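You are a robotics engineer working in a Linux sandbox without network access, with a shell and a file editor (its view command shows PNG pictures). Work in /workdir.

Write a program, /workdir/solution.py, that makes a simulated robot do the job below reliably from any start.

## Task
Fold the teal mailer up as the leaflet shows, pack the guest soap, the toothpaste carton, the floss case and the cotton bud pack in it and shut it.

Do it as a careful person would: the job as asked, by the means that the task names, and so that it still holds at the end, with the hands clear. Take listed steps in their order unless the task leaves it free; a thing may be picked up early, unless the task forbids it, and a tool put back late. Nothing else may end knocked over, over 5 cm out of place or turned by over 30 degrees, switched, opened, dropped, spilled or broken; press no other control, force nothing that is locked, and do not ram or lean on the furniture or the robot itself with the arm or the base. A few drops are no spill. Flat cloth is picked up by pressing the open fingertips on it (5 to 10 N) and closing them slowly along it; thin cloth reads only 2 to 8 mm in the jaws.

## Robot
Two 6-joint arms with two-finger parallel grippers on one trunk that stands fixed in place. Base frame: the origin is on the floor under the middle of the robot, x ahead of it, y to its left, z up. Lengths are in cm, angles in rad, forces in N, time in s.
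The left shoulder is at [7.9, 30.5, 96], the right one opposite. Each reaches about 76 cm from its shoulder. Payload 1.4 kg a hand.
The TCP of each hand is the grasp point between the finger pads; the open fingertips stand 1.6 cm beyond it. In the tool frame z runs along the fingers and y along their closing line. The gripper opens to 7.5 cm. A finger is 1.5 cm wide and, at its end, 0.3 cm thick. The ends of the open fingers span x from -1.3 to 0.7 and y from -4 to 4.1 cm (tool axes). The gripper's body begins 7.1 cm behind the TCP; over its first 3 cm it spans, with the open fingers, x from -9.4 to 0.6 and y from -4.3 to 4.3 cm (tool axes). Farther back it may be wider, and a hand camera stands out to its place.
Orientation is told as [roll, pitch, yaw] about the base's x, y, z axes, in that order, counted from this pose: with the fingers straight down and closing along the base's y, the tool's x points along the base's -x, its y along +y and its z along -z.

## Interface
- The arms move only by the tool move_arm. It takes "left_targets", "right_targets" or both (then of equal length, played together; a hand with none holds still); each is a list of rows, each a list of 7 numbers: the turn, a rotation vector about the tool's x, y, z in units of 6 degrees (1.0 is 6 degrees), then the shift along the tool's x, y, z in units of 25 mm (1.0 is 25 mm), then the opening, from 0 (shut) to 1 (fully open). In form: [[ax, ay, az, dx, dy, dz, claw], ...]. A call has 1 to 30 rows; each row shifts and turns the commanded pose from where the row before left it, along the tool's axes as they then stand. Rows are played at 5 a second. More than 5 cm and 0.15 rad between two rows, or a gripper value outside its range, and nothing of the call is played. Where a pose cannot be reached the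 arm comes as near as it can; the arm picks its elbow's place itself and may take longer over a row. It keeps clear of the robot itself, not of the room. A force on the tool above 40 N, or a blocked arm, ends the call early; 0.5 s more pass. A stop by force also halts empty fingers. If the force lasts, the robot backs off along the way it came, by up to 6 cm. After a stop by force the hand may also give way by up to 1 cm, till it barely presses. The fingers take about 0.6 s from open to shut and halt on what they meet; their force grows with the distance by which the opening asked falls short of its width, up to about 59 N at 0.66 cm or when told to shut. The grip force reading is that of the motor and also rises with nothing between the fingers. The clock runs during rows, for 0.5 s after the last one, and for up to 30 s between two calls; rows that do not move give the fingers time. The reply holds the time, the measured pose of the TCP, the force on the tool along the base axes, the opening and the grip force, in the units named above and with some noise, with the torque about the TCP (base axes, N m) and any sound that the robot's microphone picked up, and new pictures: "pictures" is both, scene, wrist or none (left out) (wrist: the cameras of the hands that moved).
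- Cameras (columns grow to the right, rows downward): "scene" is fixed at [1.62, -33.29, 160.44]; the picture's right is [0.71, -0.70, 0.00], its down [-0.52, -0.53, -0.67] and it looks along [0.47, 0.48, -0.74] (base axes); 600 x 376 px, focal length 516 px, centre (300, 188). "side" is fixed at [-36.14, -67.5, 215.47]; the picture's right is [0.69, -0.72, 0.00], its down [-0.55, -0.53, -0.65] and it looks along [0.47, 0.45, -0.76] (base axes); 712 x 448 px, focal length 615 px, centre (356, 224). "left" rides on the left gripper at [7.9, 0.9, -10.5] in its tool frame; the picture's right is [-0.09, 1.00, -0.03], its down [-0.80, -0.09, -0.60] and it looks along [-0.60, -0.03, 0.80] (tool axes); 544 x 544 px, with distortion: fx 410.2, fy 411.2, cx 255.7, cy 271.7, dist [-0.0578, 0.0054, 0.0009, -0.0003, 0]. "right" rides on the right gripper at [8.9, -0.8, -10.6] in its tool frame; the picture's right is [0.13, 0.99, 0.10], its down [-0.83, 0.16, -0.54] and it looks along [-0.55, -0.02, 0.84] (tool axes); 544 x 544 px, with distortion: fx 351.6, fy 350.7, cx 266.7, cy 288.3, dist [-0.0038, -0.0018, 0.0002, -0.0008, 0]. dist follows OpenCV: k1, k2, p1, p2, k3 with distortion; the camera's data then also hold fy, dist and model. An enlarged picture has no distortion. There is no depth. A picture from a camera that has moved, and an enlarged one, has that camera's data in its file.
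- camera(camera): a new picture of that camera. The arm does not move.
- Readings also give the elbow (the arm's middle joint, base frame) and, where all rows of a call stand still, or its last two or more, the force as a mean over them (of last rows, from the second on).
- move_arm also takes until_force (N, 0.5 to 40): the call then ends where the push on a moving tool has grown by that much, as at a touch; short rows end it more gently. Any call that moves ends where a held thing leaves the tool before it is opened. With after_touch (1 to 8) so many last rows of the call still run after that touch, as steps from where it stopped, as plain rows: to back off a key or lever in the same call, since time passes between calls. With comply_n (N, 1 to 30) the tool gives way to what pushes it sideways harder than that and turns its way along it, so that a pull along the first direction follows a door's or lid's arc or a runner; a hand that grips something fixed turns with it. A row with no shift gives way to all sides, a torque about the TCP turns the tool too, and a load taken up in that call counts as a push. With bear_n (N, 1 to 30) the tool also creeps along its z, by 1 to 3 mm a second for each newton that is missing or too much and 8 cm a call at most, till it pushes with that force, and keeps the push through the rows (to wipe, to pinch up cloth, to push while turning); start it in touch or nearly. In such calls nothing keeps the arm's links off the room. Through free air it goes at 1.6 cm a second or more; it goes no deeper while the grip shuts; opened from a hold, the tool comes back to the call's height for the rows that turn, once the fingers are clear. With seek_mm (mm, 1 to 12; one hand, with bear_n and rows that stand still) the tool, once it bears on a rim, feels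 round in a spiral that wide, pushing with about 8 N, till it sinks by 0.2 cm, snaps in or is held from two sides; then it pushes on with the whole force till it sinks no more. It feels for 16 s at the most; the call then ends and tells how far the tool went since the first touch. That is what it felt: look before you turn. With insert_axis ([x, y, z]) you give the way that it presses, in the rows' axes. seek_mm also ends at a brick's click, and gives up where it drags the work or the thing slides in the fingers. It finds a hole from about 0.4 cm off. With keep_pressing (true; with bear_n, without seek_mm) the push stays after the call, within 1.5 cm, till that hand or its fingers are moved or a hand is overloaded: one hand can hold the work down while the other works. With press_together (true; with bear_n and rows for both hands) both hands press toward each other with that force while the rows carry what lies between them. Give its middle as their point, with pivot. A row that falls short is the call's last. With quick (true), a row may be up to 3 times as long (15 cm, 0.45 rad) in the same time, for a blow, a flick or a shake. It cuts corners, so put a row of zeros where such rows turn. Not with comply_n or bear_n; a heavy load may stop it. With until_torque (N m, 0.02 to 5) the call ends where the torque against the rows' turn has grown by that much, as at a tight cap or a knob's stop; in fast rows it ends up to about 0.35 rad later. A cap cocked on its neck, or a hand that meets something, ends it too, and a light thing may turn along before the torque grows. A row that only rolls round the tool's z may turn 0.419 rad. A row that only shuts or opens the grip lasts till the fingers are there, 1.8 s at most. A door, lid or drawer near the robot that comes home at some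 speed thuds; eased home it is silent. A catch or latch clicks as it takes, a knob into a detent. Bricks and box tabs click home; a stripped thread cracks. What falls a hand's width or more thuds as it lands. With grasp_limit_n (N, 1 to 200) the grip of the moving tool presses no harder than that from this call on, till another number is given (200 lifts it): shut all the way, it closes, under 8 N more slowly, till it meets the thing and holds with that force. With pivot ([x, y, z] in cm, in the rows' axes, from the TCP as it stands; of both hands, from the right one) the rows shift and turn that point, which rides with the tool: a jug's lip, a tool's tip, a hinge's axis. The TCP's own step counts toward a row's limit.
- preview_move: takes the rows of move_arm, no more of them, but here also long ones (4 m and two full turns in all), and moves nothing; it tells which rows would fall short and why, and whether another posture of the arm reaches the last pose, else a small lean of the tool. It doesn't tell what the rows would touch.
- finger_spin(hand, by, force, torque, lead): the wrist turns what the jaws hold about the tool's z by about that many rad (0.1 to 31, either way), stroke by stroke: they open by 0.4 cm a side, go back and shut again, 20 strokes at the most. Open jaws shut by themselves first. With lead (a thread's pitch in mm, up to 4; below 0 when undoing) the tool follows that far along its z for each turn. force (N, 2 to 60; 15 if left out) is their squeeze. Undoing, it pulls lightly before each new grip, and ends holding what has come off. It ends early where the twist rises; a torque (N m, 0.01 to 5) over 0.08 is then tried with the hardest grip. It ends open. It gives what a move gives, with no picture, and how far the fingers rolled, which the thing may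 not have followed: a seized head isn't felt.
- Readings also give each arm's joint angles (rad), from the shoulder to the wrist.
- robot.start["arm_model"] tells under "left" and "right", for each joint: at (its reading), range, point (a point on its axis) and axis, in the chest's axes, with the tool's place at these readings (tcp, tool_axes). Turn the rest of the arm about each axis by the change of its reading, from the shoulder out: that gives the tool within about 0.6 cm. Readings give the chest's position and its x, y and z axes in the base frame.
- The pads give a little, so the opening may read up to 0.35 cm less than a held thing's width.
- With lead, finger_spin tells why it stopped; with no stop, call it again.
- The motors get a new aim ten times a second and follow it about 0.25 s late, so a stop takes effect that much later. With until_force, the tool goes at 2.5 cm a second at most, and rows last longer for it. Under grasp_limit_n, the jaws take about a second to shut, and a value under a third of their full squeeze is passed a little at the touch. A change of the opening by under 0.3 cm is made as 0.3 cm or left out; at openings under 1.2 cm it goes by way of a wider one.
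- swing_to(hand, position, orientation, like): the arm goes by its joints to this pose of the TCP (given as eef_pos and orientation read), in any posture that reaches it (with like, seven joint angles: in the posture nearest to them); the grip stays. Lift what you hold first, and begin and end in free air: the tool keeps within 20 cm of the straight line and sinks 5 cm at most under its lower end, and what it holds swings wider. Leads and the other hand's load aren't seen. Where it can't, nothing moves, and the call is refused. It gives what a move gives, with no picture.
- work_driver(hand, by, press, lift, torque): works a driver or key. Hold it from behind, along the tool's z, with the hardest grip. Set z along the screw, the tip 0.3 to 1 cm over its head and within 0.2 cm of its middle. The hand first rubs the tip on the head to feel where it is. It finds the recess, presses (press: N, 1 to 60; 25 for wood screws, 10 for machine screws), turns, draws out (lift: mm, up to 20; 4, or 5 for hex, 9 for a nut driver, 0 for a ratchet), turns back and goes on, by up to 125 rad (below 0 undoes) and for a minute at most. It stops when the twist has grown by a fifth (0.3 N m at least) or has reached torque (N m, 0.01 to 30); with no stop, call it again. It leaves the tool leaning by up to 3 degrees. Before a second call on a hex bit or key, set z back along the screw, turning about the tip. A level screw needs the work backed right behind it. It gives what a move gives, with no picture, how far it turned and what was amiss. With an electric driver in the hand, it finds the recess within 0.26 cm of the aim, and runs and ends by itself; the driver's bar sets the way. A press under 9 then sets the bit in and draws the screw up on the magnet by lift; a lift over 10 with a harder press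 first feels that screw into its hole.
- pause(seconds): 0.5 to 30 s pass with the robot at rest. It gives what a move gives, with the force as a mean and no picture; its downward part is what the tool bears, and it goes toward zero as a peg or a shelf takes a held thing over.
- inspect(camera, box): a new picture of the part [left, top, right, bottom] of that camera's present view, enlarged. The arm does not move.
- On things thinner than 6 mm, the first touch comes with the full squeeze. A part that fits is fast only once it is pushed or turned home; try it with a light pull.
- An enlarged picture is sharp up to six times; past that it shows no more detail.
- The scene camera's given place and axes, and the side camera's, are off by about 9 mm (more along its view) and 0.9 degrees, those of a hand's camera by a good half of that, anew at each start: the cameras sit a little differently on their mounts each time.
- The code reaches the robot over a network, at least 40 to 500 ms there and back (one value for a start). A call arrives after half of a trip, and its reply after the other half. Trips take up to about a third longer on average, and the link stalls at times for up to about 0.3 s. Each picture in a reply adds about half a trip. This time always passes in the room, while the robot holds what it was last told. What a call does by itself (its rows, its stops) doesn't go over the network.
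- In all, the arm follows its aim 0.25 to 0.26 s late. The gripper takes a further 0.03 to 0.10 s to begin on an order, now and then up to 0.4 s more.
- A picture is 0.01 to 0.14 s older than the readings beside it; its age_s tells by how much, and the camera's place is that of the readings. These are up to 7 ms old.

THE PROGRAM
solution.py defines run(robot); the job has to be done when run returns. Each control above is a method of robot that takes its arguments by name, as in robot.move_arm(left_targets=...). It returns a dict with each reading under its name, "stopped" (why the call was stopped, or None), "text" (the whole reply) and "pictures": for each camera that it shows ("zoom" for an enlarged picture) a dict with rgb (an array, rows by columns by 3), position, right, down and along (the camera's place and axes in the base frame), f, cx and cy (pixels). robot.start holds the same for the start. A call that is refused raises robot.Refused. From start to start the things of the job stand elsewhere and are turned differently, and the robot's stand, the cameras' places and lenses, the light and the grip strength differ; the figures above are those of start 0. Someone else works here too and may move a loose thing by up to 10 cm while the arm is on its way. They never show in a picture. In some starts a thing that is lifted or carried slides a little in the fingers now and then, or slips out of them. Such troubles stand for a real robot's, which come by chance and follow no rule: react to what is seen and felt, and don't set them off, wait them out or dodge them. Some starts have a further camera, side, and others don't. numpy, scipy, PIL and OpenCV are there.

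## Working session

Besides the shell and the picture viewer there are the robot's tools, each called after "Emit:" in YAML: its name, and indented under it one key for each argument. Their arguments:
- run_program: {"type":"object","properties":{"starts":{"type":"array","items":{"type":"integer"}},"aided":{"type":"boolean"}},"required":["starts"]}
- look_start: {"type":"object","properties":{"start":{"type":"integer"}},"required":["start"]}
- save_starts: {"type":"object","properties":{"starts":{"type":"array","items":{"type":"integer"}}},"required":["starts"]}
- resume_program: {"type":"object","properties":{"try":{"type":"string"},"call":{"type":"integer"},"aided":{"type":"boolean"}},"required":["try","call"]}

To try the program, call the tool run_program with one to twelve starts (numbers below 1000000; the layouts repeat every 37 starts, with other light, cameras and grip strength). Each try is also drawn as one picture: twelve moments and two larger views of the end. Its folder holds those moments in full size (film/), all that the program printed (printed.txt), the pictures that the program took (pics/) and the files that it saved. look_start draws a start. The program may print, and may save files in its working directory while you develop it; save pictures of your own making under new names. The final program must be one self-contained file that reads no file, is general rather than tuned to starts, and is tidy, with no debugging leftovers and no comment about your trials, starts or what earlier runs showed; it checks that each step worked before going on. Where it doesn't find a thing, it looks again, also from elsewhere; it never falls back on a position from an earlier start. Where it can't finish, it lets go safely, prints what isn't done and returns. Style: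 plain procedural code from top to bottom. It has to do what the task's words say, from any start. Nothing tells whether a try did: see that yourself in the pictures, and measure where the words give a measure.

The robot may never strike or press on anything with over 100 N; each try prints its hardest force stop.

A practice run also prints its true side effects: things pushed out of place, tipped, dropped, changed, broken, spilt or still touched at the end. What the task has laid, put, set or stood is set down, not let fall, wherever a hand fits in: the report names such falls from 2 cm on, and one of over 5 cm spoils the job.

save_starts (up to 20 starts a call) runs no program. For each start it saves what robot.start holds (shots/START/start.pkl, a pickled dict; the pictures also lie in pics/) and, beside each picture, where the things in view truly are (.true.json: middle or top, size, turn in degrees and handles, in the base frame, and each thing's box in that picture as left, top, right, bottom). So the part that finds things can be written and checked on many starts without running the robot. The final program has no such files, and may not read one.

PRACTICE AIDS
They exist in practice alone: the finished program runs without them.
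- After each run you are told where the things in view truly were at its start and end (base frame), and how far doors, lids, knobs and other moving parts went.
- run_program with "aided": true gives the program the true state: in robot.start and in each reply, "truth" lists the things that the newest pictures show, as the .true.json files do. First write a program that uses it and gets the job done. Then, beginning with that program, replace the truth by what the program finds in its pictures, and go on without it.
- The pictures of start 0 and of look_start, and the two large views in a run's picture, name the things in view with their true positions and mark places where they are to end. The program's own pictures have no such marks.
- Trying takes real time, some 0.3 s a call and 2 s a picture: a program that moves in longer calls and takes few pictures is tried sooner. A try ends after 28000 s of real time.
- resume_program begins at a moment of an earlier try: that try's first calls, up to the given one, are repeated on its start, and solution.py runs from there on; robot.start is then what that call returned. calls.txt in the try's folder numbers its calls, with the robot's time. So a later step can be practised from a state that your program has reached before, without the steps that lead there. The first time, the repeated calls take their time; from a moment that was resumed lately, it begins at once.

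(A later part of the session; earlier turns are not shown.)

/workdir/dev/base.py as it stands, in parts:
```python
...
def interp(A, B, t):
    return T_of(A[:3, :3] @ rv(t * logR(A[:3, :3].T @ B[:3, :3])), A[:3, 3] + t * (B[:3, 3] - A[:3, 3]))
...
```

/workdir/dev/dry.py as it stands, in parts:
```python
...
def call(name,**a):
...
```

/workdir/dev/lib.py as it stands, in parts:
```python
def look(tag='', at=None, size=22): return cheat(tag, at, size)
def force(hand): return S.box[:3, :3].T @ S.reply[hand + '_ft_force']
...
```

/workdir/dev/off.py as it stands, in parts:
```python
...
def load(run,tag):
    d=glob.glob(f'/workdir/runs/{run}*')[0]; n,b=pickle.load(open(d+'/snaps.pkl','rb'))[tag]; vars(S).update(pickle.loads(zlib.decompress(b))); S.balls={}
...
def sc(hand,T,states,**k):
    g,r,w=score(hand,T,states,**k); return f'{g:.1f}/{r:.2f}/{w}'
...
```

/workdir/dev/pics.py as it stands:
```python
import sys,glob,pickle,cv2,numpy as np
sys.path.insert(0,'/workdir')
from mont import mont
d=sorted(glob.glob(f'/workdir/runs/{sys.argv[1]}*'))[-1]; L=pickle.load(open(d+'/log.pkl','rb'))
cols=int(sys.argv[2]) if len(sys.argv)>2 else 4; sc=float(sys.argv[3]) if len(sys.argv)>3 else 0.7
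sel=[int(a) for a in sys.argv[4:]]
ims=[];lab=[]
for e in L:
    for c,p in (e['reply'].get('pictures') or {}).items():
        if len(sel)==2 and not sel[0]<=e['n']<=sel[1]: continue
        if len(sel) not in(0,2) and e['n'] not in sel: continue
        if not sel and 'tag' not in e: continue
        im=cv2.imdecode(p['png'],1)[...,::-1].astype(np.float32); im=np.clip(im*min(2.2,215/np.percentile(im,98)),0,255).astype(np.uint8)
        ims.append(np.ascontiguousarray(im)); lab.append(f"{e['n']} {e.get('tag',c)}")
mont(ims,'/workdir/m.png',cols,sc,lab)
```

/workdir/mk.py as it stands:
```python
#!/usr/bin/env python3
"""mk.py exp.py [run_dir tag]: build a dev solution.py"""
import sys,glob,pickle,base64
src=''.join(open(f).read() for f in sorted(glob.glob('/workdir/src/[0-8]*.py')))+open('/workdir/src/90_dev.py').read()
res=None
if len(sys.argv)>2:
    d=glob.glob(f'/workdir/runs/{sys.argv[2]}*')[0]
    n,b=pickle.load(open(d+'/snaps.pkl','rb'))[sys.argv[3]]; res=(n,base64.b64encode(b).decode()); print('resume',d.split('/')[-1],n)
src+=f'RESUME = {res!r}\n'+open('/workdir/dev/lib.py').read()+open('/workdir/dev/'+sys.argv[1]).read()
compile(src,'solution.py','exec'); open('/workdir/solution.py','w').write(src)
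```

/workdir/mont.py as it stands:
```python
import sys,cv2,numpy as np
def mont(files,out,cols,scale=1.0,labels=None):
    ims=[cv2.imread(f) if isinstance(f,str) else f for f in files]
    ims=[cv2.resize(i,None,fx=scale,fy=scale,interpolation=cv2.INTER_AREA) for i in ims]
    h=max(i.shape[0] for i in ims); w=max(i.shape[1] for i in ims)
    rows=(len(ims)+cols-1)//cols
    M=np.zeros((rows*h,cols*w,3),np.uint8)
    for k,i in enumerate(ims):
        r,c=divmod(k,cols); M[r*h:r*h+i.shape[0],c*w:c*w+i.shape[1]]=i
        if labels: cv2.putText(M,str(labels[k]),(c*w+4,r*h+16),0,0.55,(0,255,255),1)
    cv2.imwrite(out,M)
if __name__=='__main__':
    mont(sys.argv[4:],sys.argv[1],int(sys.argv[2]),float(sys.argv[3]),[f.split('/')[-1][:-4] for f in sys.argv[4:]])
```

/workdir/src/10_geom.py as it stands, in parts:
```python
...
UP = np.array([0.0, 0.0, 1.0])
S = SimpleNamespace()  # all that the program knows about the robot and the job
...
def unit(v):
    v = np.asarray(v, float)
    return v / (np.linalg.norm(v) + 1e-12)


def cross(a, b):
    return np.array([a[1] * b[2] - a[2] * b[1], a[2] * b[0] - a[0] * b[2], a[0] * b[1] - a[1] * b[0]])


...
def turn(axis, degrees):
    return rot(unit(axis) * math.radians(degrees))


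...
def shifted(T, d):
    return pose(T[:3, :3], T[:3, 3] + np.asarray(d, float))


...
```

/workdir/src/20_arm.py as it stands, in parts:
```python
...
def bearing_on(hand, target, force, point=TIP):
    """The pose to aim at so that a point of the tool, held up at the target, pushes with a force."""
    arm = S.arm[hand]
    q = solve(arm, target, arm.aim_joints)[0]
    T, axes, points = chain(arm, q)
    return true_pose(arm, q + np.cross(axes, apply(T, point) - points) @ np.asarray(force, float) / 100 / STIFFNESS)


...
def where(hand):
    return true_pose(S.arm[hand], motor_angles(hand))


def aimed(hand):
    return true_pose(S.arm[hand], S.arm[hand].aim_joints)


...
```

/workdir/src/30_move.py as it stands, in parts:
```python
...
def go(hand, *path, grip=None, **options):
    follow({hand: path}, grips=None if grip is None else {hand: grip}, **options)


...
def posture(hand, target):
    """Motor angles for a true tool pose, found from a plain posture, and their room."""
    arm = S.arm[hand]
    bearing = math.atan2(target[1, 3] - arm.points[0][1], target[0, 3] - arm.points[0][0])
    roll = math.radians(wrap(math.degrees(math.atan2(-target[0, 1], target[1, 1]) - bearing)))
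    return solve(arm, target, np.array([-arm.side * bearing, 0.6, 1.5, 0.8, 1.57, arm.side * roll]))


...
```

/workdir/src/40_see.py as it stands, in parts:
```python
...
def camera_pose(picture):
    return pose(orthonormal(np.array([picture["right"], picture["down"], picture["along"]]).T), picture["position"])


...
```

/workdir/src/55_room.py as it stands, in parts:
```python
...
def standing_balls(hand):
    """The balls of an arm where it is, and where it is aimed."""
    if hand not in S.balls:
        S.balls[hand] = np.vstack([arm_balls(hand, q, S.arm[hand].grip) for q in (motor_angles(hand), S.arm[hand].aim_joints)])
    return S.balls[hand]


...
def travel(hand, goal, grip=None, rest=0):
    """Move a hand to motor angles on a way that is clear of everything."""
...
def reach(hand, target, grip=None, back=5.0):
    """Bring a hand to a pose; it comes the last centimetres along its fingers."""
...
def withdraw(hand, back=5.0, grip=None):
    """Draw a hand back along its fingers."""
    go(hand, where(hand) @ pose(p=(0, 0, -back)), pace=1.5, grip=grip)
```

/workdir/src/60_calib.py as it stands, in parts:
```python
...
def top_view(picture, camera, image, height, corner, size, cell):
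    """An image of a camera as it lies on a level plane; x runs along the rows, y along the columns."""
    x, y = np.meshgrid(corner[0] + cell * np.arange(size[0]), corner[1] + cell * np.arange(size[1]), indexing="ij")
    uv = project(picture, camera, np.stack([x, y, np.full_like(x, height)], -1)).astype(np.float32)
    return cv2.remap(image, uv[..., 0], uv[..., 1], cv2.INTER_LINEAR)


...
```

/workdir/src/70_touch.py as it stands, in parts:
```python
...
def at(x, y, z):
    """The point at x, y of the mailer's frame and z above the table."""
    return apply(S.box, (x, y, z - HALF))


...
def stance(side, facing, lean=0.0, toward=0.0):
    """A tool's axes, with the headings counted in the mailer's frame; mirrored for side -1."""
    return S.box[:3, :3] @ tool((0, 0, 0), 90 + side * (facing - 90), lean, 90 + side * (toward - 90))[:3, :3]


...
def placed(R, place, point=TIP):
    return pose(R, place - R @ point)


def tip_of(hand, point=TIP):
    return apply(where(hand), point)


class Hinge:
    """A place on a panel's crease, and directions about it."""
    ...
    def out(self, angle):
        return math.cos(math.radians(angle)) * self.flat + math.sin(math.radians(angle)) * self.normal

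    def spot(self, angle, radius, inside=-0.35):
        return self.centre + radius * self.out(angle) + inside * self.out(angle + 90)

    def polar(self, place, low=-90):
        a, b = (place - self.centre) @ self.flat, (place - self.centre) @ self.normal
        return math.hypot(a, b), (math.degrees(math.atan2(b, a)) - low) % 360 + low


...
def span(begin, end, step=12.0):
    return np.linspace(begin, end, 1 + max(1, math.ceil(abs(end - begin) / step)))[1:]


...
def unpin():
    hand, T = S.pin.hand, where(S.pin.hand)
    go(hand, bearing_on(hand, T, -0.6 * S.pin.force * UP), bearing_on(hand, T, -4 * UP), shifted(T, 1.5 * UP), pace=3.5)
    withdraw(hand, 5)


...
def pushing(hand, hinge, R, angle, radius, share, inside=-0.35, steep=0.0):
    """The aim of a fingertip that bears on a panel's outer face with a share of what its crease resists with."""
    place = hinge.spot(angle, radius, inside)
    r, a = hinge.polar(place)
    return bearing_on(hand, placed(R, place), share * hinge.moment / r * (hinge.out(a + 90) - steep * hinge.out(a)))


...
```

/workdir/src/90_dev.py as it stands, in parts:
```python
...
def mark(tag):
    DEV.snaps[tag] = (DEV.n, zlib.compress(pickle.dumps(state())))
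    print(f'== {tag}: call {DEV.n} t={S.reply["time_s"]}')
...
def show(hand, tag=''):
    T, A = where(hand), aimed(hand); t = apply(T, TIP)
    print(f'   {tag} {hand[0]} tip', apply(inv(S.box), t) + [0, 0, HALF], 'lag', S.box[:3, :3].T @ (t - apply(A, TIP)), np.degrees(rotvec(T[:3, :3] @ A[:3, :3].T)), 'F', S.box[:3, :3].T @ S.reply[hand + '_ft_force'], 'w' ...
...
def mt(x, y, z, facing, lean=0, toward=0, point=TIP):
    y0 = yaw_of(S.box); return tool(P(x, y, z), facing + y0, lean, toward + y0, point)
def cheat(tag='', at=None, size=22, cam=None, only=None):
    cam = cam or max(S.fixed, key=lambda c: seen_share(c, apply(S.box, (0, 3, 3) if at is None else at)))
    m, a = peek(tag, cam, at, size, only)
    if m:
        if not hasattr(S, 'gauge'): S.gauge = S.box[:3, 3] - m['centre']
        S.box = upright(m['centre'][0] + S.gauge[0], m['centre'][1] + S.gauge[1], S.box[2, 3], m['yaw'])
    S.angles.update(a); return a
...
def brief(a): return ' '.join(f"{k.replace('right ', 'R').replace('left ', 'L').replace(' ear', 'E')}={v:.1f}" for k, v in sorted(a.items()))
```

View /workdir/m.png

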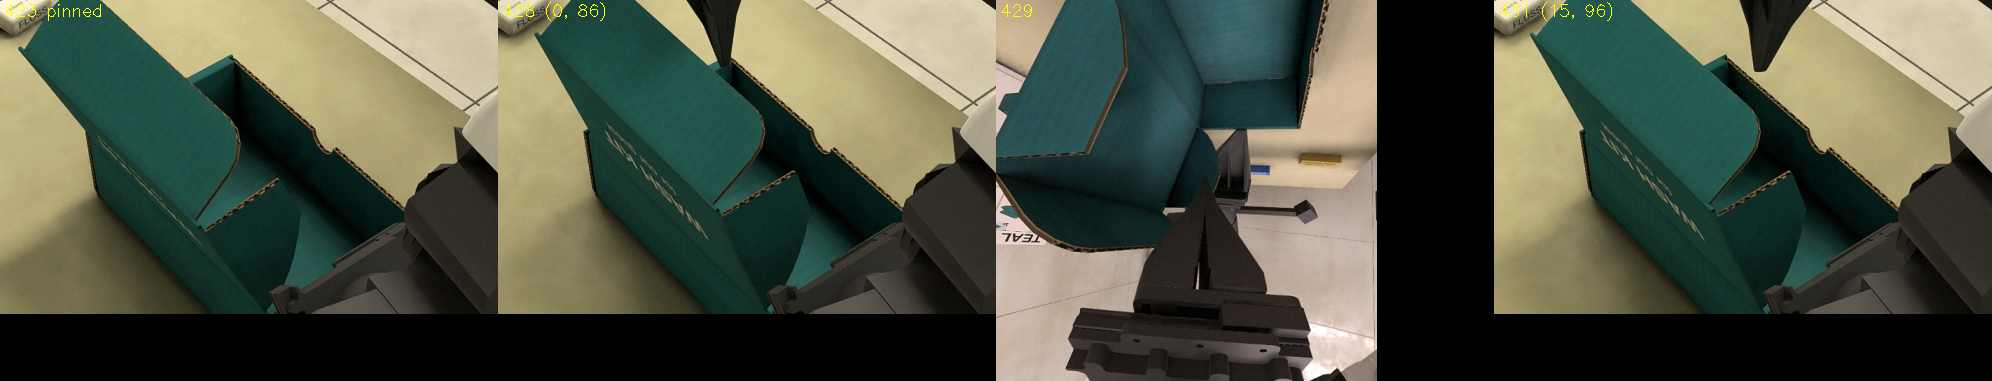

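```bash
cd /workdir; cat >> src/84_lid.py <<'E'
def crease_lid(hand):
    side, hinge, angle = -S.arm[hand].side, Hinge("lid"), S.angles["lid"]

    def axes(a):
        return stance(side, *[np.interp(a, (-20, 60), pair) for pair in ((160, 165), (55, 35), (165, 140))])

    reach(hand, placed(axes(angle), hinge.spot(angle, 9.5, -2.2)), 0.0, 4)
    go(hand, *[pushing(hand, hinge, axes(a), a, 9.5, 1.1) for a in span(angle, 80)], pace=1.2, rest=1)
    call("pause", seconds=10)
    look('over')
    go(hand, *[pushing(hand, hinge, axes(a), a, 9.5, 0) for a in span(80, 25)], pace=1.5)
    withdraw(hand, 5)


def tuck_flap(hand):
    side, radius = -S.arm[hand].side, 3.8

    def aim(lid, flap, share, inside=-0.4):
        hinge = Hinge("flap", 0, lid=lid)
        R = stance(side, *[np.interp(lid + flap, (100, 160), pair) for pair in ((170, 180), (35, 55), (130, 105))])
        return bearing_on(hand, placed(R, hinge.spot(flap, radius, inside)), -share * hinge.moment / radius * hinge.flat)

    lid, flap = S.angles["lid"], S.angles["flap"]
    reach(hand, aim(lid, flap, 0, -2), 0.0, 3)
    go(hand, aim(lid, flap, 0), pace=0.7)
    for way in ((lid + 3, 90, 0.4), (max(lid + 5, 48), 108, 0.7), (56, 113, 0.8), (63, 111, 0.8), (70, 105, 0.8)):
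        go(hand, aim(*way), pace=0.7, rest=1)
        look(str(way), (0, 0, 8), 16); cheat('', cam=hand); print('   r', np.round(Hinge('flap', 0).polar(tip_of(hand)), 1), force(hand))
    go(hand, where(hand), shifted(where(hand), S.box[:3, :3] @ (0, -2.5, 1)), pace=0.5)


def press_lid(hand):
    side, hinge, angle = -S.arm[hand].side, Hinge("lid"), S.angles["lid"]
    R = stance(side, 170, 25, 130)
    reach(hand, placed(R, hinge.spot(angle, 10.2, -2)), 0.0, 3)
    go(hand, *[pushing(hand, hinge, R, a, 10.2, 1.5) for a in span(angle, 90)], pace=0.7, rest=1)
    for share in (3, 5, 8):
        go(hand, pushing(hand, hinge, R, 90, 10.2, share), pace=0.7, rest=1)
        look(str(share), (0, 0, 8), 16); show(hand)
    call("pause", seconds=20)
    go(hand, *[pushing(hand, hinge, R, a, 10.2, 0) for a in (92, 75)], pace=0.7)
    withdraw(hand, 5)


E
cat > dev/x45.py <<'E'
def main(robot):
    hand, o = 'right', 'left'
    crease_lid(hand); S.angles['lid'] = 40; look('creased', (0, 0, 8), 16); mark('creased')
    tuck_flap(hand); S.angles['lid'] = 70; look('released', (0, 0, 8), 16); mark('tucked')
    press_lid(hand); look('pressed', (0, 0, 8), 16); unpin(); call('pause', seconds=20); look('end', (0, 0, 8), 16); print(brief(S.angles))
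E
./mk.py x45.py 067 pinned; python3 dev/dry.py
```

```text
resume 067_start12 423
dry ok
```

Emit:
resume_program:
  try: "067_start12"
  call: 423
  aided: true

```text
start 12: the program ran to its end; ended at 1043 s after 45 calls; force stops 0; side effects: none; picture: runs/068_start12/film.png
truly, at the start (base frame, cm): teal mailer middle [43.4, -0.2, 73.6], turned -156.0 degrees; guest soap middle [31.8, -34.0, 74.5], turned 145.0 degrees; teal mailer inside top [43.6, -0.6, 73.8], turned -156.0 degrees; toothpaste carton middle [44.9, 27.2, 74.5], turned 177.0 degrees; floss case middle [40.2, -30.4, 74.3], turned -172.0 degrees; cotton bud pack middle [28.5, 38.1, 74.4], turned 172.0 degrees; teal mailer right front ear middle [28.3, 2.8, 73.6], turned to -0.0 degrees (shut 90.0, open 0.0); teal mailer front wall middle [39.8, 8.0, 73.6], turned to 0.0 degrees (shut 90.0, open 0.0); teal mailer right back ear middle [35.4, -13.3, 73.6], turned to 0.0 degrees (shut 90.0, open 0.0); teal mailer right wall top middle [28.0, -6.9, 73.6], turned to 0.0 degrees (shut 90.0, open 0.0); teal mailer right outer wall middle [31.1, -5.6, 73.6], turned to -0.0 degrees (shut 90.0, open 0.0); teal mailer right inner wall middle [25.0, -8.3, 73.6], turned to 0.0 degrees (shut 90.0, open 0.0); teal mailer right lid wing middle [40.1, -21.1, 73.6], turned to 0.0 degrees (shut 90.0, open 0.0); teal mailer back wall middle [47.0, -8.4, 73.6], turned to -0.0 degrees (shut 90.0, open 0.0); teal mailer left front ear middle [51.4, 13.0, 73.6], turned to -0.0 degrees (shut 90.0, open 0.0); teal mailer lid middle [50.5, -16.4, 73.6], turned to -0.0 degrees (shut 90.0, open 0.0)
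truly, at the end (base frame, cm): teal mailer middle [40.4, 0.1, 73.6], turned -91.0 degrees; guest soap middle [31.8, -34.0, 74.5], turned 145.0 degrees; toothpaste carton middle [44.1, 47.5, 74.5], turned 180.0 degrees; floss case middle [40.2, -30.4, 74.3], turned -172.0 degrees; cotton bud pack middle [28.5, 38.1, 74.4], turned 172.0 degrees; teal mailer tuck flap middle [34.3, 0.2, 85.2], turned to 57.5 degrees (shut 90.0, open 0.0); teal mailer left lid wing middle [40.2, 9.1, 81.2], turned to 94.4 degrees (shut 90.0, open 0.0); teal mailer left wall top middle [40.5, 10.1, 79.8], turned to 79.8 degrees (shut 90.0, open 0.0); teal mailer lid middle [41.5, 0.1, 83.0], turned to 54.3 degrees (shut 90.0, open 0.0); teal mailer left outer wall middle [40.5, 10.4, 76.7], turned to 89.6 degrees (shut 90.0, open 0.0); teal mailer left inner wall middle [40.5, 9.7, 76.9], turned to 99.4 degrees (shut 90.0, open 0.0); teal mailer front wall middle [34.5, 0.2, 76.7], turned to 90.7 degrees (shut 90.0, open 0.0); teal mailer right lid wing middle [40.0, -9.0, 81.2], turned to 93.3 degrees (shut 90.0, open 0.0); teal mailer right wall top middle [40.3, -9.9, 79.8], turned to 80.4 degrees (shut 90.0, open 0.0); teal mailer right front ear middle [37.0, -9.9, 76.5], turned to 89.5 degrees (shut 90.0, open 0.0); teal mailer right inner wall middle [40.3, -9.5, 76.8], turned to 98.8 degrees (shut 90.0, open 0.0)
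truly, parts that move: teal mailer right front ear turns from 90 (shut) to 0 (open) degrees: -0 at the start, -0 to 89.6 on the way, 89.5 at the end; teal mailer front wall turns from 90 (shut) to 0 (open) degrees: 0 at the start, 0 to 91.3 on the way, 90.7 at the end; teal mailer right back ear turns from 90 (shut) to 0 (open) degrees: 0 at the start, 0 to 0 on the way, 0 at the end; teal mailer right wall top turns from 90 (shut) to 0 (open) degrees: 0 at the start, 0 to 80.4 on the way, 80.4 at the end; teal mailer right outer wall turns from 90 (shut) to 0 (open) degrees: -0 at the start, -0 to -0 on the way, -0 at the end; teal mailer right inner wall turns from 90 (shut) to 0 (open) degrees: 0 at the start, 0 to 98.9 on the way, 98.8 at the end; teal mailer right lid wing turns from 90 (shut) to 0 (open) degrees: 0 at the start, 0 to 93.3 on the way, 93.3 at the end; teal mailer back wall turns from 90 (shut) to 0 (open) degrees: -0 at the start, -0 to 91.3 on the way, 91 at the end
[428] over ([40.4, 0.1, 73.6], -91.0, 0) back=91.3 flap=72.5 lid=77.3
[431] creased ([40.4, 0.1, 73.6], -91.0, 0) lid=47.2
== creased: call 431 t=965.5
[436] (50.2, 90, 0.4) ([40.4, 0.1, 73.6], -91.0, 0) flap=87.6 lid=50.6
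[437]  ([40.4, 0.1, 73.6], -91.0, 0) 
   r [ 3.8 79. ] [ 0.65 -2.59  1.4 ]
[439] (52.2, 108, 0.7) ([40.4, 0.1, 73.6], -91.0, 0) back=89.8 flap=104.1 lid=53.9
[440]  ([40.4, 0.1, 73.6], -91.0, 0) 
   r [ 4.1 97.5] [ 0.72 -0.99  0.8 ]
[442] (56, 113, 0.8) ([40.4, 0.1, 73.6], -91.0, 0) flap=110.2 lid=52.7
[443]  ([40.4, 0.1, 73.6], -91.0, 0) 
   r [  4.9 105.4] [-0.16 -2.3   0.4 ]
[445] (63, 111, 0.8) ([40.4, 0.1, 73.6], -91.0, 0) flap=72.8 lid=47.0
[446]  ([40.4, 0.1, 73.6], -91.0, 0) 
   r [  6.5 111.8] [-0.2 -0.2  0.3]
[448] (70, 105, 0.8) ([40.4, 0.1, 73.6], -91.0, 0) 
[449]  ([40.4, 0.1, 73.6], -91.0, 0) 
   r [  7.6 113.1] [-0.41  0.29  0.1 ]
[451] released ([40.4, 0.1, 73.6], -91.0, 0) lid=47.0
== tucked: call 451 t=979.7
[456] 3 ([40.4, 0.1, 73.6], -91.0, 0) flap=54.4 front=91.3 lid=86.1
    r tip [ 0.42 -4.7   7.15] lag [-1.18  1.33  2.45] [ 2.12 -4.21 -0.33] F [ 0.12 -1.2   8.9 ] w 0.0
[458] 5 ([40.4, 0.1, 73.6], -91.0, 0) flap=51.4
    r tip [ 0.5  -4.74  7.03] lag [-2.22  2.51  3.51] [ 4.23 -6.91 -0.34] F [ 0.11 -0.5  10.1 ] w 0.0
[460] 8 ([40.4, 0.1, 73.6], -91.0, 0) flap=45.4
    r tip [ 0.53 -4.84  6.85] lag [-3.93  4.29  4.89] [  7.23 -10.91  -0.02] F [-0.19 -0.6  16.  ] w 0.0
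[464] pressed ([40.4, 0.1, 73.6], -91.0, 0) back=91.0 flap=57.5 lid=54.3
[468] end ([40.4, 0.1, 73.6], -91.0, 0) 
back=91.0 flap=57.5 front=90.7 LbackE=89.5 LfrontE=89.6 Linner=99.4 Louter=89.6 Lrim=79.8 Lwing=94.4 lid=54.3 RbackE=89.5 RfrontE=89.5 Rinner=98.8 Router=89.6 Rrim=80.4 Rwing=93.3
```

```bash
cd /workdir; python3 - <<'E'
s=open('src/84_lid.py').read()
a=s.index('def tuck_flap'); b=s.index('def press_lid')
s=s[:a]+'''def straddling(hand, lid, flap, share, inside=-0.2):
    """Aim and opening of a hand with one fingertip on the lid and the other on the flap."""
    top, front = Hinge("lid"), Hinge("flap", lid=lid)
    on_lid, on_flap = top.spot(lid, 7.9, inside), front.spot(flap, 3.5, inside)
    y = unit(on_lid - on_flap) * S.arm[hand].side
    x = -S.arm[hand].side * S.box[:3, 0]
    force = share * (front.moment / 3.5 * front.out(flap + 90) + 0.6 * top.moment / 7.9 * top.out(lid + 90))
    return bearing_on(hand, placed(np.c_[x, y, cross(x, y)], (on_lid + on_flap) / 2), force), np.linalg.norm(on_lid - on_flap) / 7.5


def tuck_flap(hand):
    lid, flap = S.angles["lid"], S.angles["flap"]
    reach(hand, *straddling(hand, lid, flap, 0, -1.0), 3)
    for way in ((lid, flap, 0), (lid + 2, 92, 0.4), (max(lid + 3, 52), 114, 0.65), (63, 114, 0.65), (69, 107, 0.6)):
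        aim, opening = straddling(hand, *way)
        go(hand, aimed(hand), aim, grip=(S.arm[hand].grip, opening), pace=0.5, rest=1)
        look(str(way), (0, 0, 8), 16); cheat('', cam=hand); show(hand)
    aim, opening = straddling(hand, 69, 100, 0, -1.0)
    go(hand, aim, grip=opening, pace=0.7)
    withdraw(hand, 4)


'''+s[b:]
open('src/84_lid.py','w').write(s)
E
cat > dev/x45.py <<'E'
def main(robot):
    hand, o = 'right', 'left'
    tuck_flap(hand); S.angles['lid'] = 70; look('released', (0, 0, 8), 16); mark('tucked')
    press_lid(hand); look('pressed', (0, 0, 8), 16); unpin(); call('pause', seconds=20); look('end', (0, 0, 8), 16); print(brief(S.angles))
E
./mk.py x45.py 068 creased; python3 dev/dry.py
```

```text
resume 068_start12 431
DRY FAIL Failed('the right hand cannot reach [38.6 -0.  87.6]') ['main:1374', 'tuck_flap:1240', 'reach:581']
```

```bash
cd /workdir; sed -i 's/    x = -S.arm\[hand\].side \* S.box\[:3, 0\]/    x = turn(y, -30) @ (-S.arm[hand].side * S.box[:3, 0])/' src/84_lid.py; ./mk.py x45.py 068 creased; python3 dev/dry.py; cat > dev/t.py <<'E'
exec(open('/workdir/dev/off.py').read()); load('068','creased')
for w in ((47,72,0,-1),(52,114,0.65),(69,107,0.6)):
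    T,o=straddling('right',*w); print(S.box[:3,:3].T@T[:3,2],o,sc('right',T,[S.angles|dict(lid=w[0],flap=w[1])],grip=o,mate=[standing_balls('left')],skip=('lid','flap')))
E
python3 dev/t.py
```

```text
resume 068_start12 431
dry ok
[-0.5  -0.09 -0.86] 0.9172270791289527 5.7/0.78/lid*
[-0.49  0.33 -0.81] 0.5567178665717907 4.2/1.00/lid*
[-0.49  0.51 -0.71] 0.6020296380413858 1.7/0.74/front
```

Emit:
resume_program:
  try: "068_start12"
  call: 431
  aided: true

```text
start 12: the program ran to its end; ended at 1041 s after 37 calls; force stops 0; side effects: none; picture: runs/069_start12/film.png
truly, at the start (base frame, cm): teal mailer middle [43.4, -0.2, 73.6], turned -156.0 degrees; guest soap middle [31.8, -34.0, 74.5], turned 145.0 degrees; teal mailer inside top [43.6, -0.6, 73.8], turned -156.0 degrees; toothpaste carton middle [44.9, 27.2, 74.5], turned 177.0 degrees; floss case middle [40.2, -30.4, 74.3], turned -172.0 degrees; cotton bud pack middle [28.5, 38.1, 74.4], turned 172.0 degrees; teal mailer right front ear middle [28.3, 2.8, 73.6], turned to -0.0 degrees (shut 90.0, open 0.0); teal mailer front wall middle [39.8, 8.0, 73.6], turned to 0.0 degrees (shut 90.0, open 0.0); teal mailer right back ear middle [35.4, -13.3, 73.6], turned to 0.0 degrees (shut 90.0, open 0.0); teal mailer right wall top middle [28.0, -6.9, 73.6], turned to 0.0 degrees (shut 90.0, open 0.0); teal mailer right outer wall middle [31.1, -5.6, 73.6], turned to -0.0 degrees (shut 90.0, open 0.0); teal mailer right inner wall middle [25.0, -8.3, 73.6], turned to 0.0 degrees (shut 90.0, open 0.0); teal mailer right lid wing middle [40.1, -21.1, 73.6], turned to 0.0 degrees (shut 90.0, open 0.0); teal mailer back wall middle [47.0, -8.4, 73.6], turned to -0.0 degrees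 (shut 90.0, open 0.0); teal mailer left front ear middle [51.4, 13.0, 73.6], turned to -0.0 degrees (shut 90.0, open 0.0); teal mailer lid middle [50.5, -16.4, 73.6], turned to -0.0 degrees (shut 90.0, open 0.0)
truly, at the end (base frame, cm): teal mailer middle [40.5, 0.1, 73.6], turned -90.0 degrees; guest soap middle [31.8, -34.0, 74.5], turned 145.0 degrees; toothpaste carton middle [44.1, 47.5, 74.5], turned 180.0 degrees; floss case middle [40.2, -30.4, 74.3], turned -172.0 degrees; cotton bud pack middle [28.5, 38.1, 74.4], turned 172.0 degrees; teal mailer left wall top middle [40.5, 10.1, 79.8], turned to 79.8 degrees (shut 90.0, open 0.0); teal mailer left outer wall middle [40.5, 10.4, 76.7], turned to 89.6 degrees (shut 90.0, open 0.0); teal mailer left inner wall middle [40.5, 9.7, 76.8], turned to 99.4 degrees (shut 90.0, open 0.0); teal mailer left lid wing middle [40.6, 9.1, 77.3], turned to 94.4 degrees (shut 90.0, open 0.0); teal mailer lid middle [40.5, 0.1, 79.5], turned to 91.1 degrees (shut 90.0, open 0.0); teal mailer front wall middle [34.5, 0.1, 76.7], turned to 89.2 degrees (shut 90.0, open 0.0); teal mailer tuck flap middle [34.8, 0.1, 76.6], turned to 88.5 degrees (shut 90.0, open 0.0); teal mailer right wall top middle [40.4, -9.9, 79.8], turned to 80.5 degrees (shut 90.0, open 0.0); teal mailer right front ear middle [37.1, -9.9, 76.6], turned to 89.6 degrees (shut 90.0, open 0.0); teal mailer right lid wing middle [40.5, -9.0, 77.2], turned to 93.3 degrees (shut 90.0, open 0.0); teal mailer right inner wall middle [40.4, -9.6, 76.8], turned to 98.8 degrees (shut 90.0, open 0.0)
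truly, parts that move: teal mailer right front ear turns from 90 (shut) to 0 (open) degrees: -0 at the start, -0 to 89.6 on the way, 89.6 at the end; teal mailer front wall turns from 90 (shut) to 0 (open) degrees: 0 at the start, 0 to 89.7 on the way, 89.2 at the end; teal mailer right back ear turns from 90 (shut) to 0 (open) degrees: 0 at the start, 0 to 0 on the way, 0 at the end; teal mailer right wall top turns from 90 (shut) to 0 (open) degrees: 0 at the start, 0 to 80.5 on the way, 80.5 at the end; teal mailer right outer wall turns from 90 (shut) to 0 (open) degrees: -0 at the start, -0 to -0 on the way, -0 at the end; teal mailer right inner wall turns from 90 (shut) to 0 (open) degrees: 0 at the start, 0 to 98.9 on the way, 98.8 at the end; teal mailer right lid wing turns from 90 (shut) to 0 (open) degrees: 0 at the start, 0 to 93.3 on the way, 93.3 at the end; teal mailer back wall turns from 90 (shut) to 0 (open) degrees: -0 at the start, -0 to 91.3 on the way, 91.2 at the end
[435] (47.2, 72.5, 0) ([40.4, 0.1, 73.6], -91.0, 0) lid=48.3
[436]  ([40.4, 0.1, 73.6], -91.0, 0) 
    r tip [-0.03 -3.03 12.38] lag [-0.04 -0.12  0.41] [ 0.02 -0.23 -0.06] F [0.29 0.41 0.7 ] w 5.91
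[438] (49.2, 92, 0.4) ([40.4, 0.1, 73.6], -91.0, 0) flap=83.7 lid=57.6
[439]  ([40.4, 0.1, 73.6], -91.0, 0) 
    r tip [ 0.14 -3.17 10.83] lag [-0.26 -0.96 -0.04] [0.14 1.77 0.23] F [-1.   -0.22  1.1 ] w 5.32
[441] (52, 114, 0.65) ([40.5, 0.1, 73.6], -90.0, 0) back=89.7 flap=104.7 lid=63.0
[442]  ([40.5, 0.1, 73.6], -90.0, 0) 
    r tip [ 0.17 -3.07 10.06] lag [-0.2  -1.86 -0.65] [-0.21  3.71  0.85] F [ 0.1 -2.4  0.9] w 4.1
[444] (63, 114, 0.65) ([40.5, 0.1, 73.6], -90.0, 0) flap=108.3 lid=72.1
[445]  ([40.5, 0.1, 73.6], -90.0, 0) 
    r tip [ 0.12 -3.39  8.61] lag [-0.19 -1.82 -0.99] [-0.69  3.63  1.2 ] F [-1.4 -2.2  1.4] w 4.1
[447] (69, 107, 0.6) ([40.5, 0.1, 73.6], -90.0, 0) lid=73.6
[448]  ([40.5, 0.1, 73.6], -90.0, 0) 
    r tip [ 0.13 -3.41  8.2 ] lag [-0.2  -1.23 -0.41] [-0.22  2.23  0.81] F [ 0.5 -2.1  1.4] w 4.43
[451] released ([40.5, 0.1, 73.6], -90.0, 0) flap=101.9
== tucked: call 451 t=981.3
[456] 3 ([40.5, 0.1, 73.6], -90.0, 0) flap=88.5 lid=91.1
    r tip [ 0.15 -4.66  6.32] lag [-1.44  1.42  1.65] [ 2.85 -3.9  -0.13] F [-1.   0.2  3.8] w 0.0
[458] 5 ([40.5, 0.1, 73.6], -90.0, 0) 
    r tip [ 0.18 -4.72  6.25] lag [-2.51  2.59  2.75] [ 5.05 -6.49 -0.01] F [-1.3  1.4  5.8] w 0.0
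[460] 8 ([40.5, 0.1, 73.6], -90.0, 0) 
    r tip [ 0.26 -4.94  6.08] lag [-4.14  4.3   4.15] [  7.93 -10.38   0.14] F [ 0.3  0.4 12.2] w 0.0
[464] pressed ([40.5, 0.1, 73.6], -90.0, 0) back=91.2
[468] end ([40.5, 0.1, 73.6], -90.0, 0) 
back=91.2 flap=88.5 front=89.2 LbackE=89.5 LfrontE=89.7 Linner=99.4 Louter=89.6 Lrim=79.8 Lwing=94.4 lid=91.1 RbackE=89.5 RfrontE=89.6 Rinner=98.8 Router=89.6 Rrim=80.5 Rwing=93.3
```

```bash
cd /workdir; cat > dev/x46.py <<'E'
def main(robot):
    hand = 'right'; side = 1
    for x in (9.7, 9.4):
        T = placed(stance(side, 180, 20, 90), at(x * side, 0, 6.6))
        reach(hand, shifted(T, UP), 0.0, 2)
        go(hand, T, bearing_on(hand, T, -4 * UP), pace=0.5, rest=1)
        for force in (12, 25):
            go(hand, bearing_on(hand, T, -force * UP), pace=0.7, rest=1)
            show(hand); cheat(force, cam=hand, only=('right rim',))
        go(hand, bearing_on(hand, T, -10 * UP), T, shifted(T, 2 * UP), pace=1); cheat('', cam=hand, only=('right rim',))
    travel(hand, posture(hand, mt(-2, -3, 14, 10, 20, 30))[0], 1.0); cheat('', cam=hand)
    r = call('inspect', camera=hand, box=[130, 60, 410, 340])
E
./mk.py x46.py 066 sides; python3 dev/dry.py
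```

```text
resume 066_start12 378
dry ok
```

Emit:
resume_program:
  try: "066_start12"
  call: 378
  aided: true

```text
start 12: the program ran to its end; ended at 886 s after 20 calls; force stops 0; side effects: none; picture: runs/070_start12/film.png
truly, at the start (base frame, cm): teal mailer middle [43.4, -0.2, 73.6], turned -156.0 degrees; guest soap middle [31.8, -34.0, 74.5], turned 145.0 degrees; teal mailer inside top [43.6, -0.6, 73.8], turned -156.0 degrees; toothpaste carton middle [44.9, 27.2, 74.5], turned 177.0 degrees; floss case middle [40.2, -30.4, 74.3], turned -172.0 degrees; cotton bud pack middle [28.5, 38.1, 74.4], turned 172.0 degrees; teal mailer right front ear middle [28.3, 2.8, 73.6], turned to -0.0 degrees (shut 90.0, open 0.0); teal mailer front wall middle [39.8, 8.0, 73.6], turned to 0.0 degrees (shut 90.0, open 0.0); teal mailer right back ear middle [35.4, -13.3, 73.6], turned to 0.0 degrees (shut 90.0, open 0.0); teal mailer right wall top middle [28.0, -6.9, 73.6], turned to 0.0 degrees (shut 90.0, open 0.0); teal mailer right outer wall middle [31.1, -5.6, 73.6], turned to -0.0 degrees (shut 90.0, open 0.0); teal mailer right inner wall middle [25.0, -8.3, 73.6], turned to 0.0 degrees (shut 90.0, open 0.0); teal mailer right lid wing middle [40.1, -21.1, 73.6], turned to 0.0 degrees (shut 90.0, open 0.0); teal mailer back wall middle [47.0, -8.4, 73.6], turned to -0.0 degrees (shut 90.0, open 0.0); teal mailer left front ear middle [51.4, 13.0, 73.6], turned to -0.0 degrees (shut 90.0, open 0.0); teal mailer lid middle [50.5, -16.4, 73.6], turned to -0.0 degrees (shut 90.0, open 0.0)
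truly, at the end (base frame, cm): teal mailer middle [41.6, 0.7, 73.6], turned -88.0 degrees; guest soap middle [31.8, -34.0, 74.5], turned 145.0 degrees; teal mailer inside top [42.0, 0.7, 73.8], turned -88.0 degrees; toothpaste carton middle [44.1, 47.5, 74.5], turned 180.0 degrees; floss case middle [40.2, -30.4, 74.3], turned -172.0 degrees; cotton bud pack middle [28.5, 38.1, 74.4], turned 172.0 degrees; teal mailer left wall top middle [41.2, 10.7, 79.8], turned to 79.7 degrees (shut 90.0, open 0.0); teal mailer left lid wing middle [48.9, 12.4, 85.3], turned to 0.0 degrees (shut 90.0, open 0.0); teal mailer left front ear middle [37.9, 10.6, 76.6], turned to 89.5 degrees (shut 90.0, open 0.0); teal mailer left inner wall middle [41.2, 10.3, 76.9], turned to 99.6 degrees (shut 90.0, open 0.0); teal mailer left outer wall middle [41.2, 11.0, 76.7], turned to 89.6 degrees (shut 90.0, open 0.0); teal mailer tuck flap middle [48.8, 0.9, 92.3], turned to 69.9 degrees (shut 90.0, open 0.0); teal mailer lid middle [49.3, 1.0, 85.2], turned to -16.7 degrees (shut 90.0, open 0.0); teal mailer front wall middle [35.7, 0.5, 76.7], turned to 89.4 degrees (shut 90.0, open 0.0); teal mailer back wall middle [47.5, 0.9, 76.7], turned to 89.4 degrees (shut 90.0, open 0.0); teal mailer right wall top middle [41.9, -9.3, 79.7], turned to 93.8 degrees (shut 90.0, open 0.0)
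truly, parts that move: teal mailer right front ear turns from 90 (shut) to 0 (open) degrees: -0 at the start, -0 to 92.1 on the way, 89.6 at the end; teal mailer front wall turns from 90 (shut) to 0 (open) degrees: 0 at the start, 0 to 89.4 on the way, 89.4 at the end; teal mailer right back ear turns from 90 (shut) to 0 (open) degrees: 0 at the start, 0 to 91.7 on the way, 89.5 at the end; teal mailer right wall top turns from 90 (shut) to 0 (open) degrees: 0 at the start, -0.3 to 98.9 on the way, 93.8 at the end; teal mailer right outer wall turns from 90 (shut) to 0 (open) degrees: -0 at the start, -0 to 90.5 on the way, 89.6 at the end; teal mailer right inner wall turns from 90 (shut) to 0 (open) degrees: 0 at the start, 0 to 110.9 on the way, 85.6 at the end; teal mailer right lid wing turns from 90 (shut) to 0 (open) degrees: 0 at the start, 0 to 0.1 on the way, 0.1 at the end; teal mailer back wall turns from 90 (shut) to 0 (open) degrees: -0 at the start, -0 to 89.4 on the way, 89.4 at the end
    r tip [ 9.53 -0.43  6.49] lag [-1.49  3.41  3.57] [ 2.34 -8.88  0.02] F [-1.3  -0.05 11.6 ] w 0.0
[384] 12 ([41.6, 0.7, 73.6], -88.0, 0) back=89.3 Rrim=80.8
    r tip [ 9.79 -0.82  6.  ] lag [-2.9   7.56  6.23] [  4.15 -18.09   1.06] F [-1.2   0.14 21.1 ] w 0.0
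[386] 25 ([41.6, 0.7, 73.6], -88.0, 0) Rinner=88.7 Rrim=91.6
[388]  ([41.6, 0.7, 73.6], -88.0, 0) Rinner=87.7 Rrim=91.7
    r tip [ 9.36 -0.51  6.36] lag [-1.37  3.32  3.46] [ 2.02 -8.65  0.06] F [-0.54 -1.08 11.4 ] w 0.0
[393] 12 ([41.6, 0.7, 73.6], -88.0, 0) Rrim=91.7
    r tip [ 9.55 -0.92  5.93] lag [-2.86  7.42  6.2 ] [  3.84 -17.94   1.24] F [-1.08  0.64 22.4 ] w 0.0
[395] 25 ([41.6, 0.7, 73.6], -88.0, 0) Rinner=85.5 Rrim=94.9
[397]  ([41.6, 0.7, 73.6], -88.0, 0) Rrim=93.8
  !! 398 None ['row 28 (row 28: joint 6 at its end (1 is at the shoulder); short by 2.7 cm and 0.105 rad)']
Traceback (most recent call last):
  File "solution.py", line 1321, in run
    main(robot)
    ~~~~^^^^^^^
  File "solution.py", line 1382, in main
    travel(hand, posture(hand, mt(-2, -3, 14, 10, 20, 30))[0], 1.0); cheat('', cam=hand)
    ~~~~~~^^^^^^^^^^^^^^^^^^^^^^^^^^^^^^^^^^^^^^^^^^^^^^^^^^^^^^^^^
  File "solution.py", line 572, in travel
    play({hand: [(q, opening) for q in track]})
    ~~~~^^^^^^^^^^^^^^^^^^^^^^^^^^^^^^^^^^^^^^^
  File "solution.py", line 262, in play
    raise Failed("a move was cut short: " + trouble)
<run_path>.Failed: a move was cut short: row 28 (row 28: joint 6 at its end (1 is at the shoulder); short by 2.7 cm and 0.105 rad)
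```

```bash
cd /workdir; python3 dev/pics.py 070 3 0.9 392 400
```

```text
(no output)
```

View /workdir/m.png

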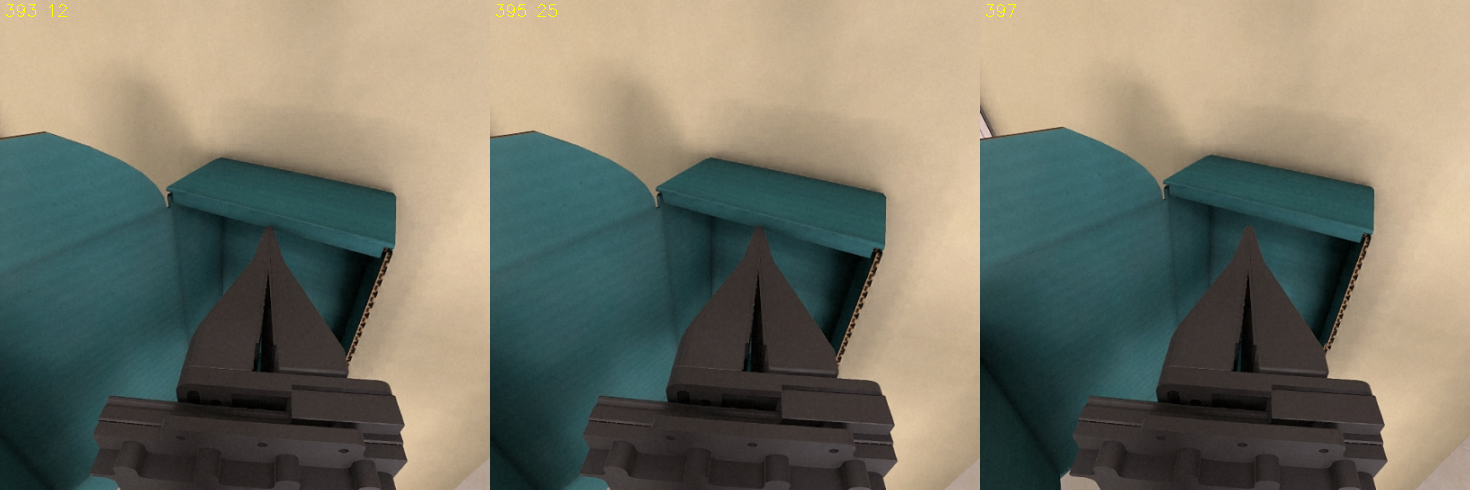

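```bash
cd /workdir; ls dev | tr '\n' ' '; ls shots/0 shots/0/pics; python3 - <<'E'
import json,glob,collections
c=collections.Counter()
for s in range(20):
    names={}
    for f in glob.glob(f'shots/{s}/pics/*.true.json'):
        t=json.load(open(f))
        for x in (t if isinstance(t,list) else t['things']): names[x['name']]=x
    c.update(n for n in names if 'mailer' not in n)
print(c); print(names['guest soap']); print(names['teal mailer'])
E
```

```text
a1.py a2.py a3.py a4.py a5.py a6.py an.py base.py body.pkl coll.pkl dry.py e1.py e2.py e3.py e4.py k1.py k10.py k2.py k3.py k3b.py k4.py k5.py k6.py k7.py k8.py k9.py lib.py off.py pics.py t.py tops.py trace.py vis.py x1.py x10.py x11.py x12.py x13.py x14.py x15.py x16.py x17.py x18.py x19.py x2.py x20.py x21.py x22.py x23.py x24.py x25.py x26.py x27.py x28.py x29.py x3.py x30.py x31.py x32.py x33.py x34.py x35.py x36.py x37.py x38.py x39.py x4.py x40.py x41.py x42.py x43.py x44.py x45.py x46.py x5.py x6.py x7.py x8.py x9.py shots/0:
pics
start.pkl

shots/0/pics:
000_left.json
000_left.png
000_left.true.json
000_right.json
000_right.png
000_right.true.json
000_scene.json
000_scene.png
000_scene.true.json
000_side.json
000_side.png
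000_side.true.json
Counter({'guest soap': 20, 'toothpaste carton': 20, 'floss case': 20, 'cotton bud pack': 20})
{'name': 'guest soap', 'centre': [41.1, -14.6, 74.3], 'size': [6.6, 4.4, 2.0], 'yaw': -66.0, 'tilt': 0, 'foot_top_z': [73.3, 75.3], 'box': [-12, 157, 12, 201]}
{'name': 'teal mailer', 'centre': [38.4, 15.6, 73.4], 'size': [20.6, 11.8, 0.3], 'yaw': -96.0, 'tilt': 0, 'foot_top_z': [73.3, 73.6], 'box': [134, 102, 345, 252]}
```

```bash
cd /workdir; cat > dev/lay.py <<'E'
exec(open('/workdir/dev/off.py').read())
import json
def things(s):
    names={}
    for f in glob.glob(f'/workdir/shots/{s}/pics/*.true.json'):
        t=json.load(open(f))
        for x in (t if isinstance(t,list) else t['things']): names[x['name']]=x
    return names
if __name__=='__main__':
  ims=[]
  for s in range(20):
    st=pickle.load(open(f'/workdir/shots/{s}/start.pkl','rb')); T=things(s); z=T['teal mailer']['centre'][2]; cell=0.36
    acc=None
    for c in ('scene','side'):
        if c not in st['pictures']: continue
        p=st['pictures'][c]; im=p['rgb'].astype(np.float32); im=np.clip(im*min(2.5,200/np.percentile(im,90)),1,255).astype(np.uint8)
        v=top_view(p,camera_pose(p),im,z,(10,-70),(240,390),cell)
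        acc=v if acc is None else np.where(acc.sum(2,keepdims=True)>0,acc,v)
    acc=np.ascontiguousarray(acc)
    for n,x in T.items():
        if 'mailer' in n: continue
        c=np.array(x['centre'][:2]); R=turn(UP,x['yaw'])[:2,:2]; pts=c+(np.array([(1,1),(1,-1),(-1,-1),(-1,1)])*x['size'][:2]/2)@R.T
        cv2.polylines(acc,[((pts-(10,-70))/cell)[:,::-1].astype(np.int32)],True,(255,0,0),1)
    ims.append(np.ascontiguousarray(acc[::-1,::-1]))
  sys.path.insert(0,'/workdir'); from mont import mont
  mont(ims,'/workdir/m.png',5,1.0,[str(i) for i in range(20)])
E
python3 dev/lay.py
```

```text
(no output)
```

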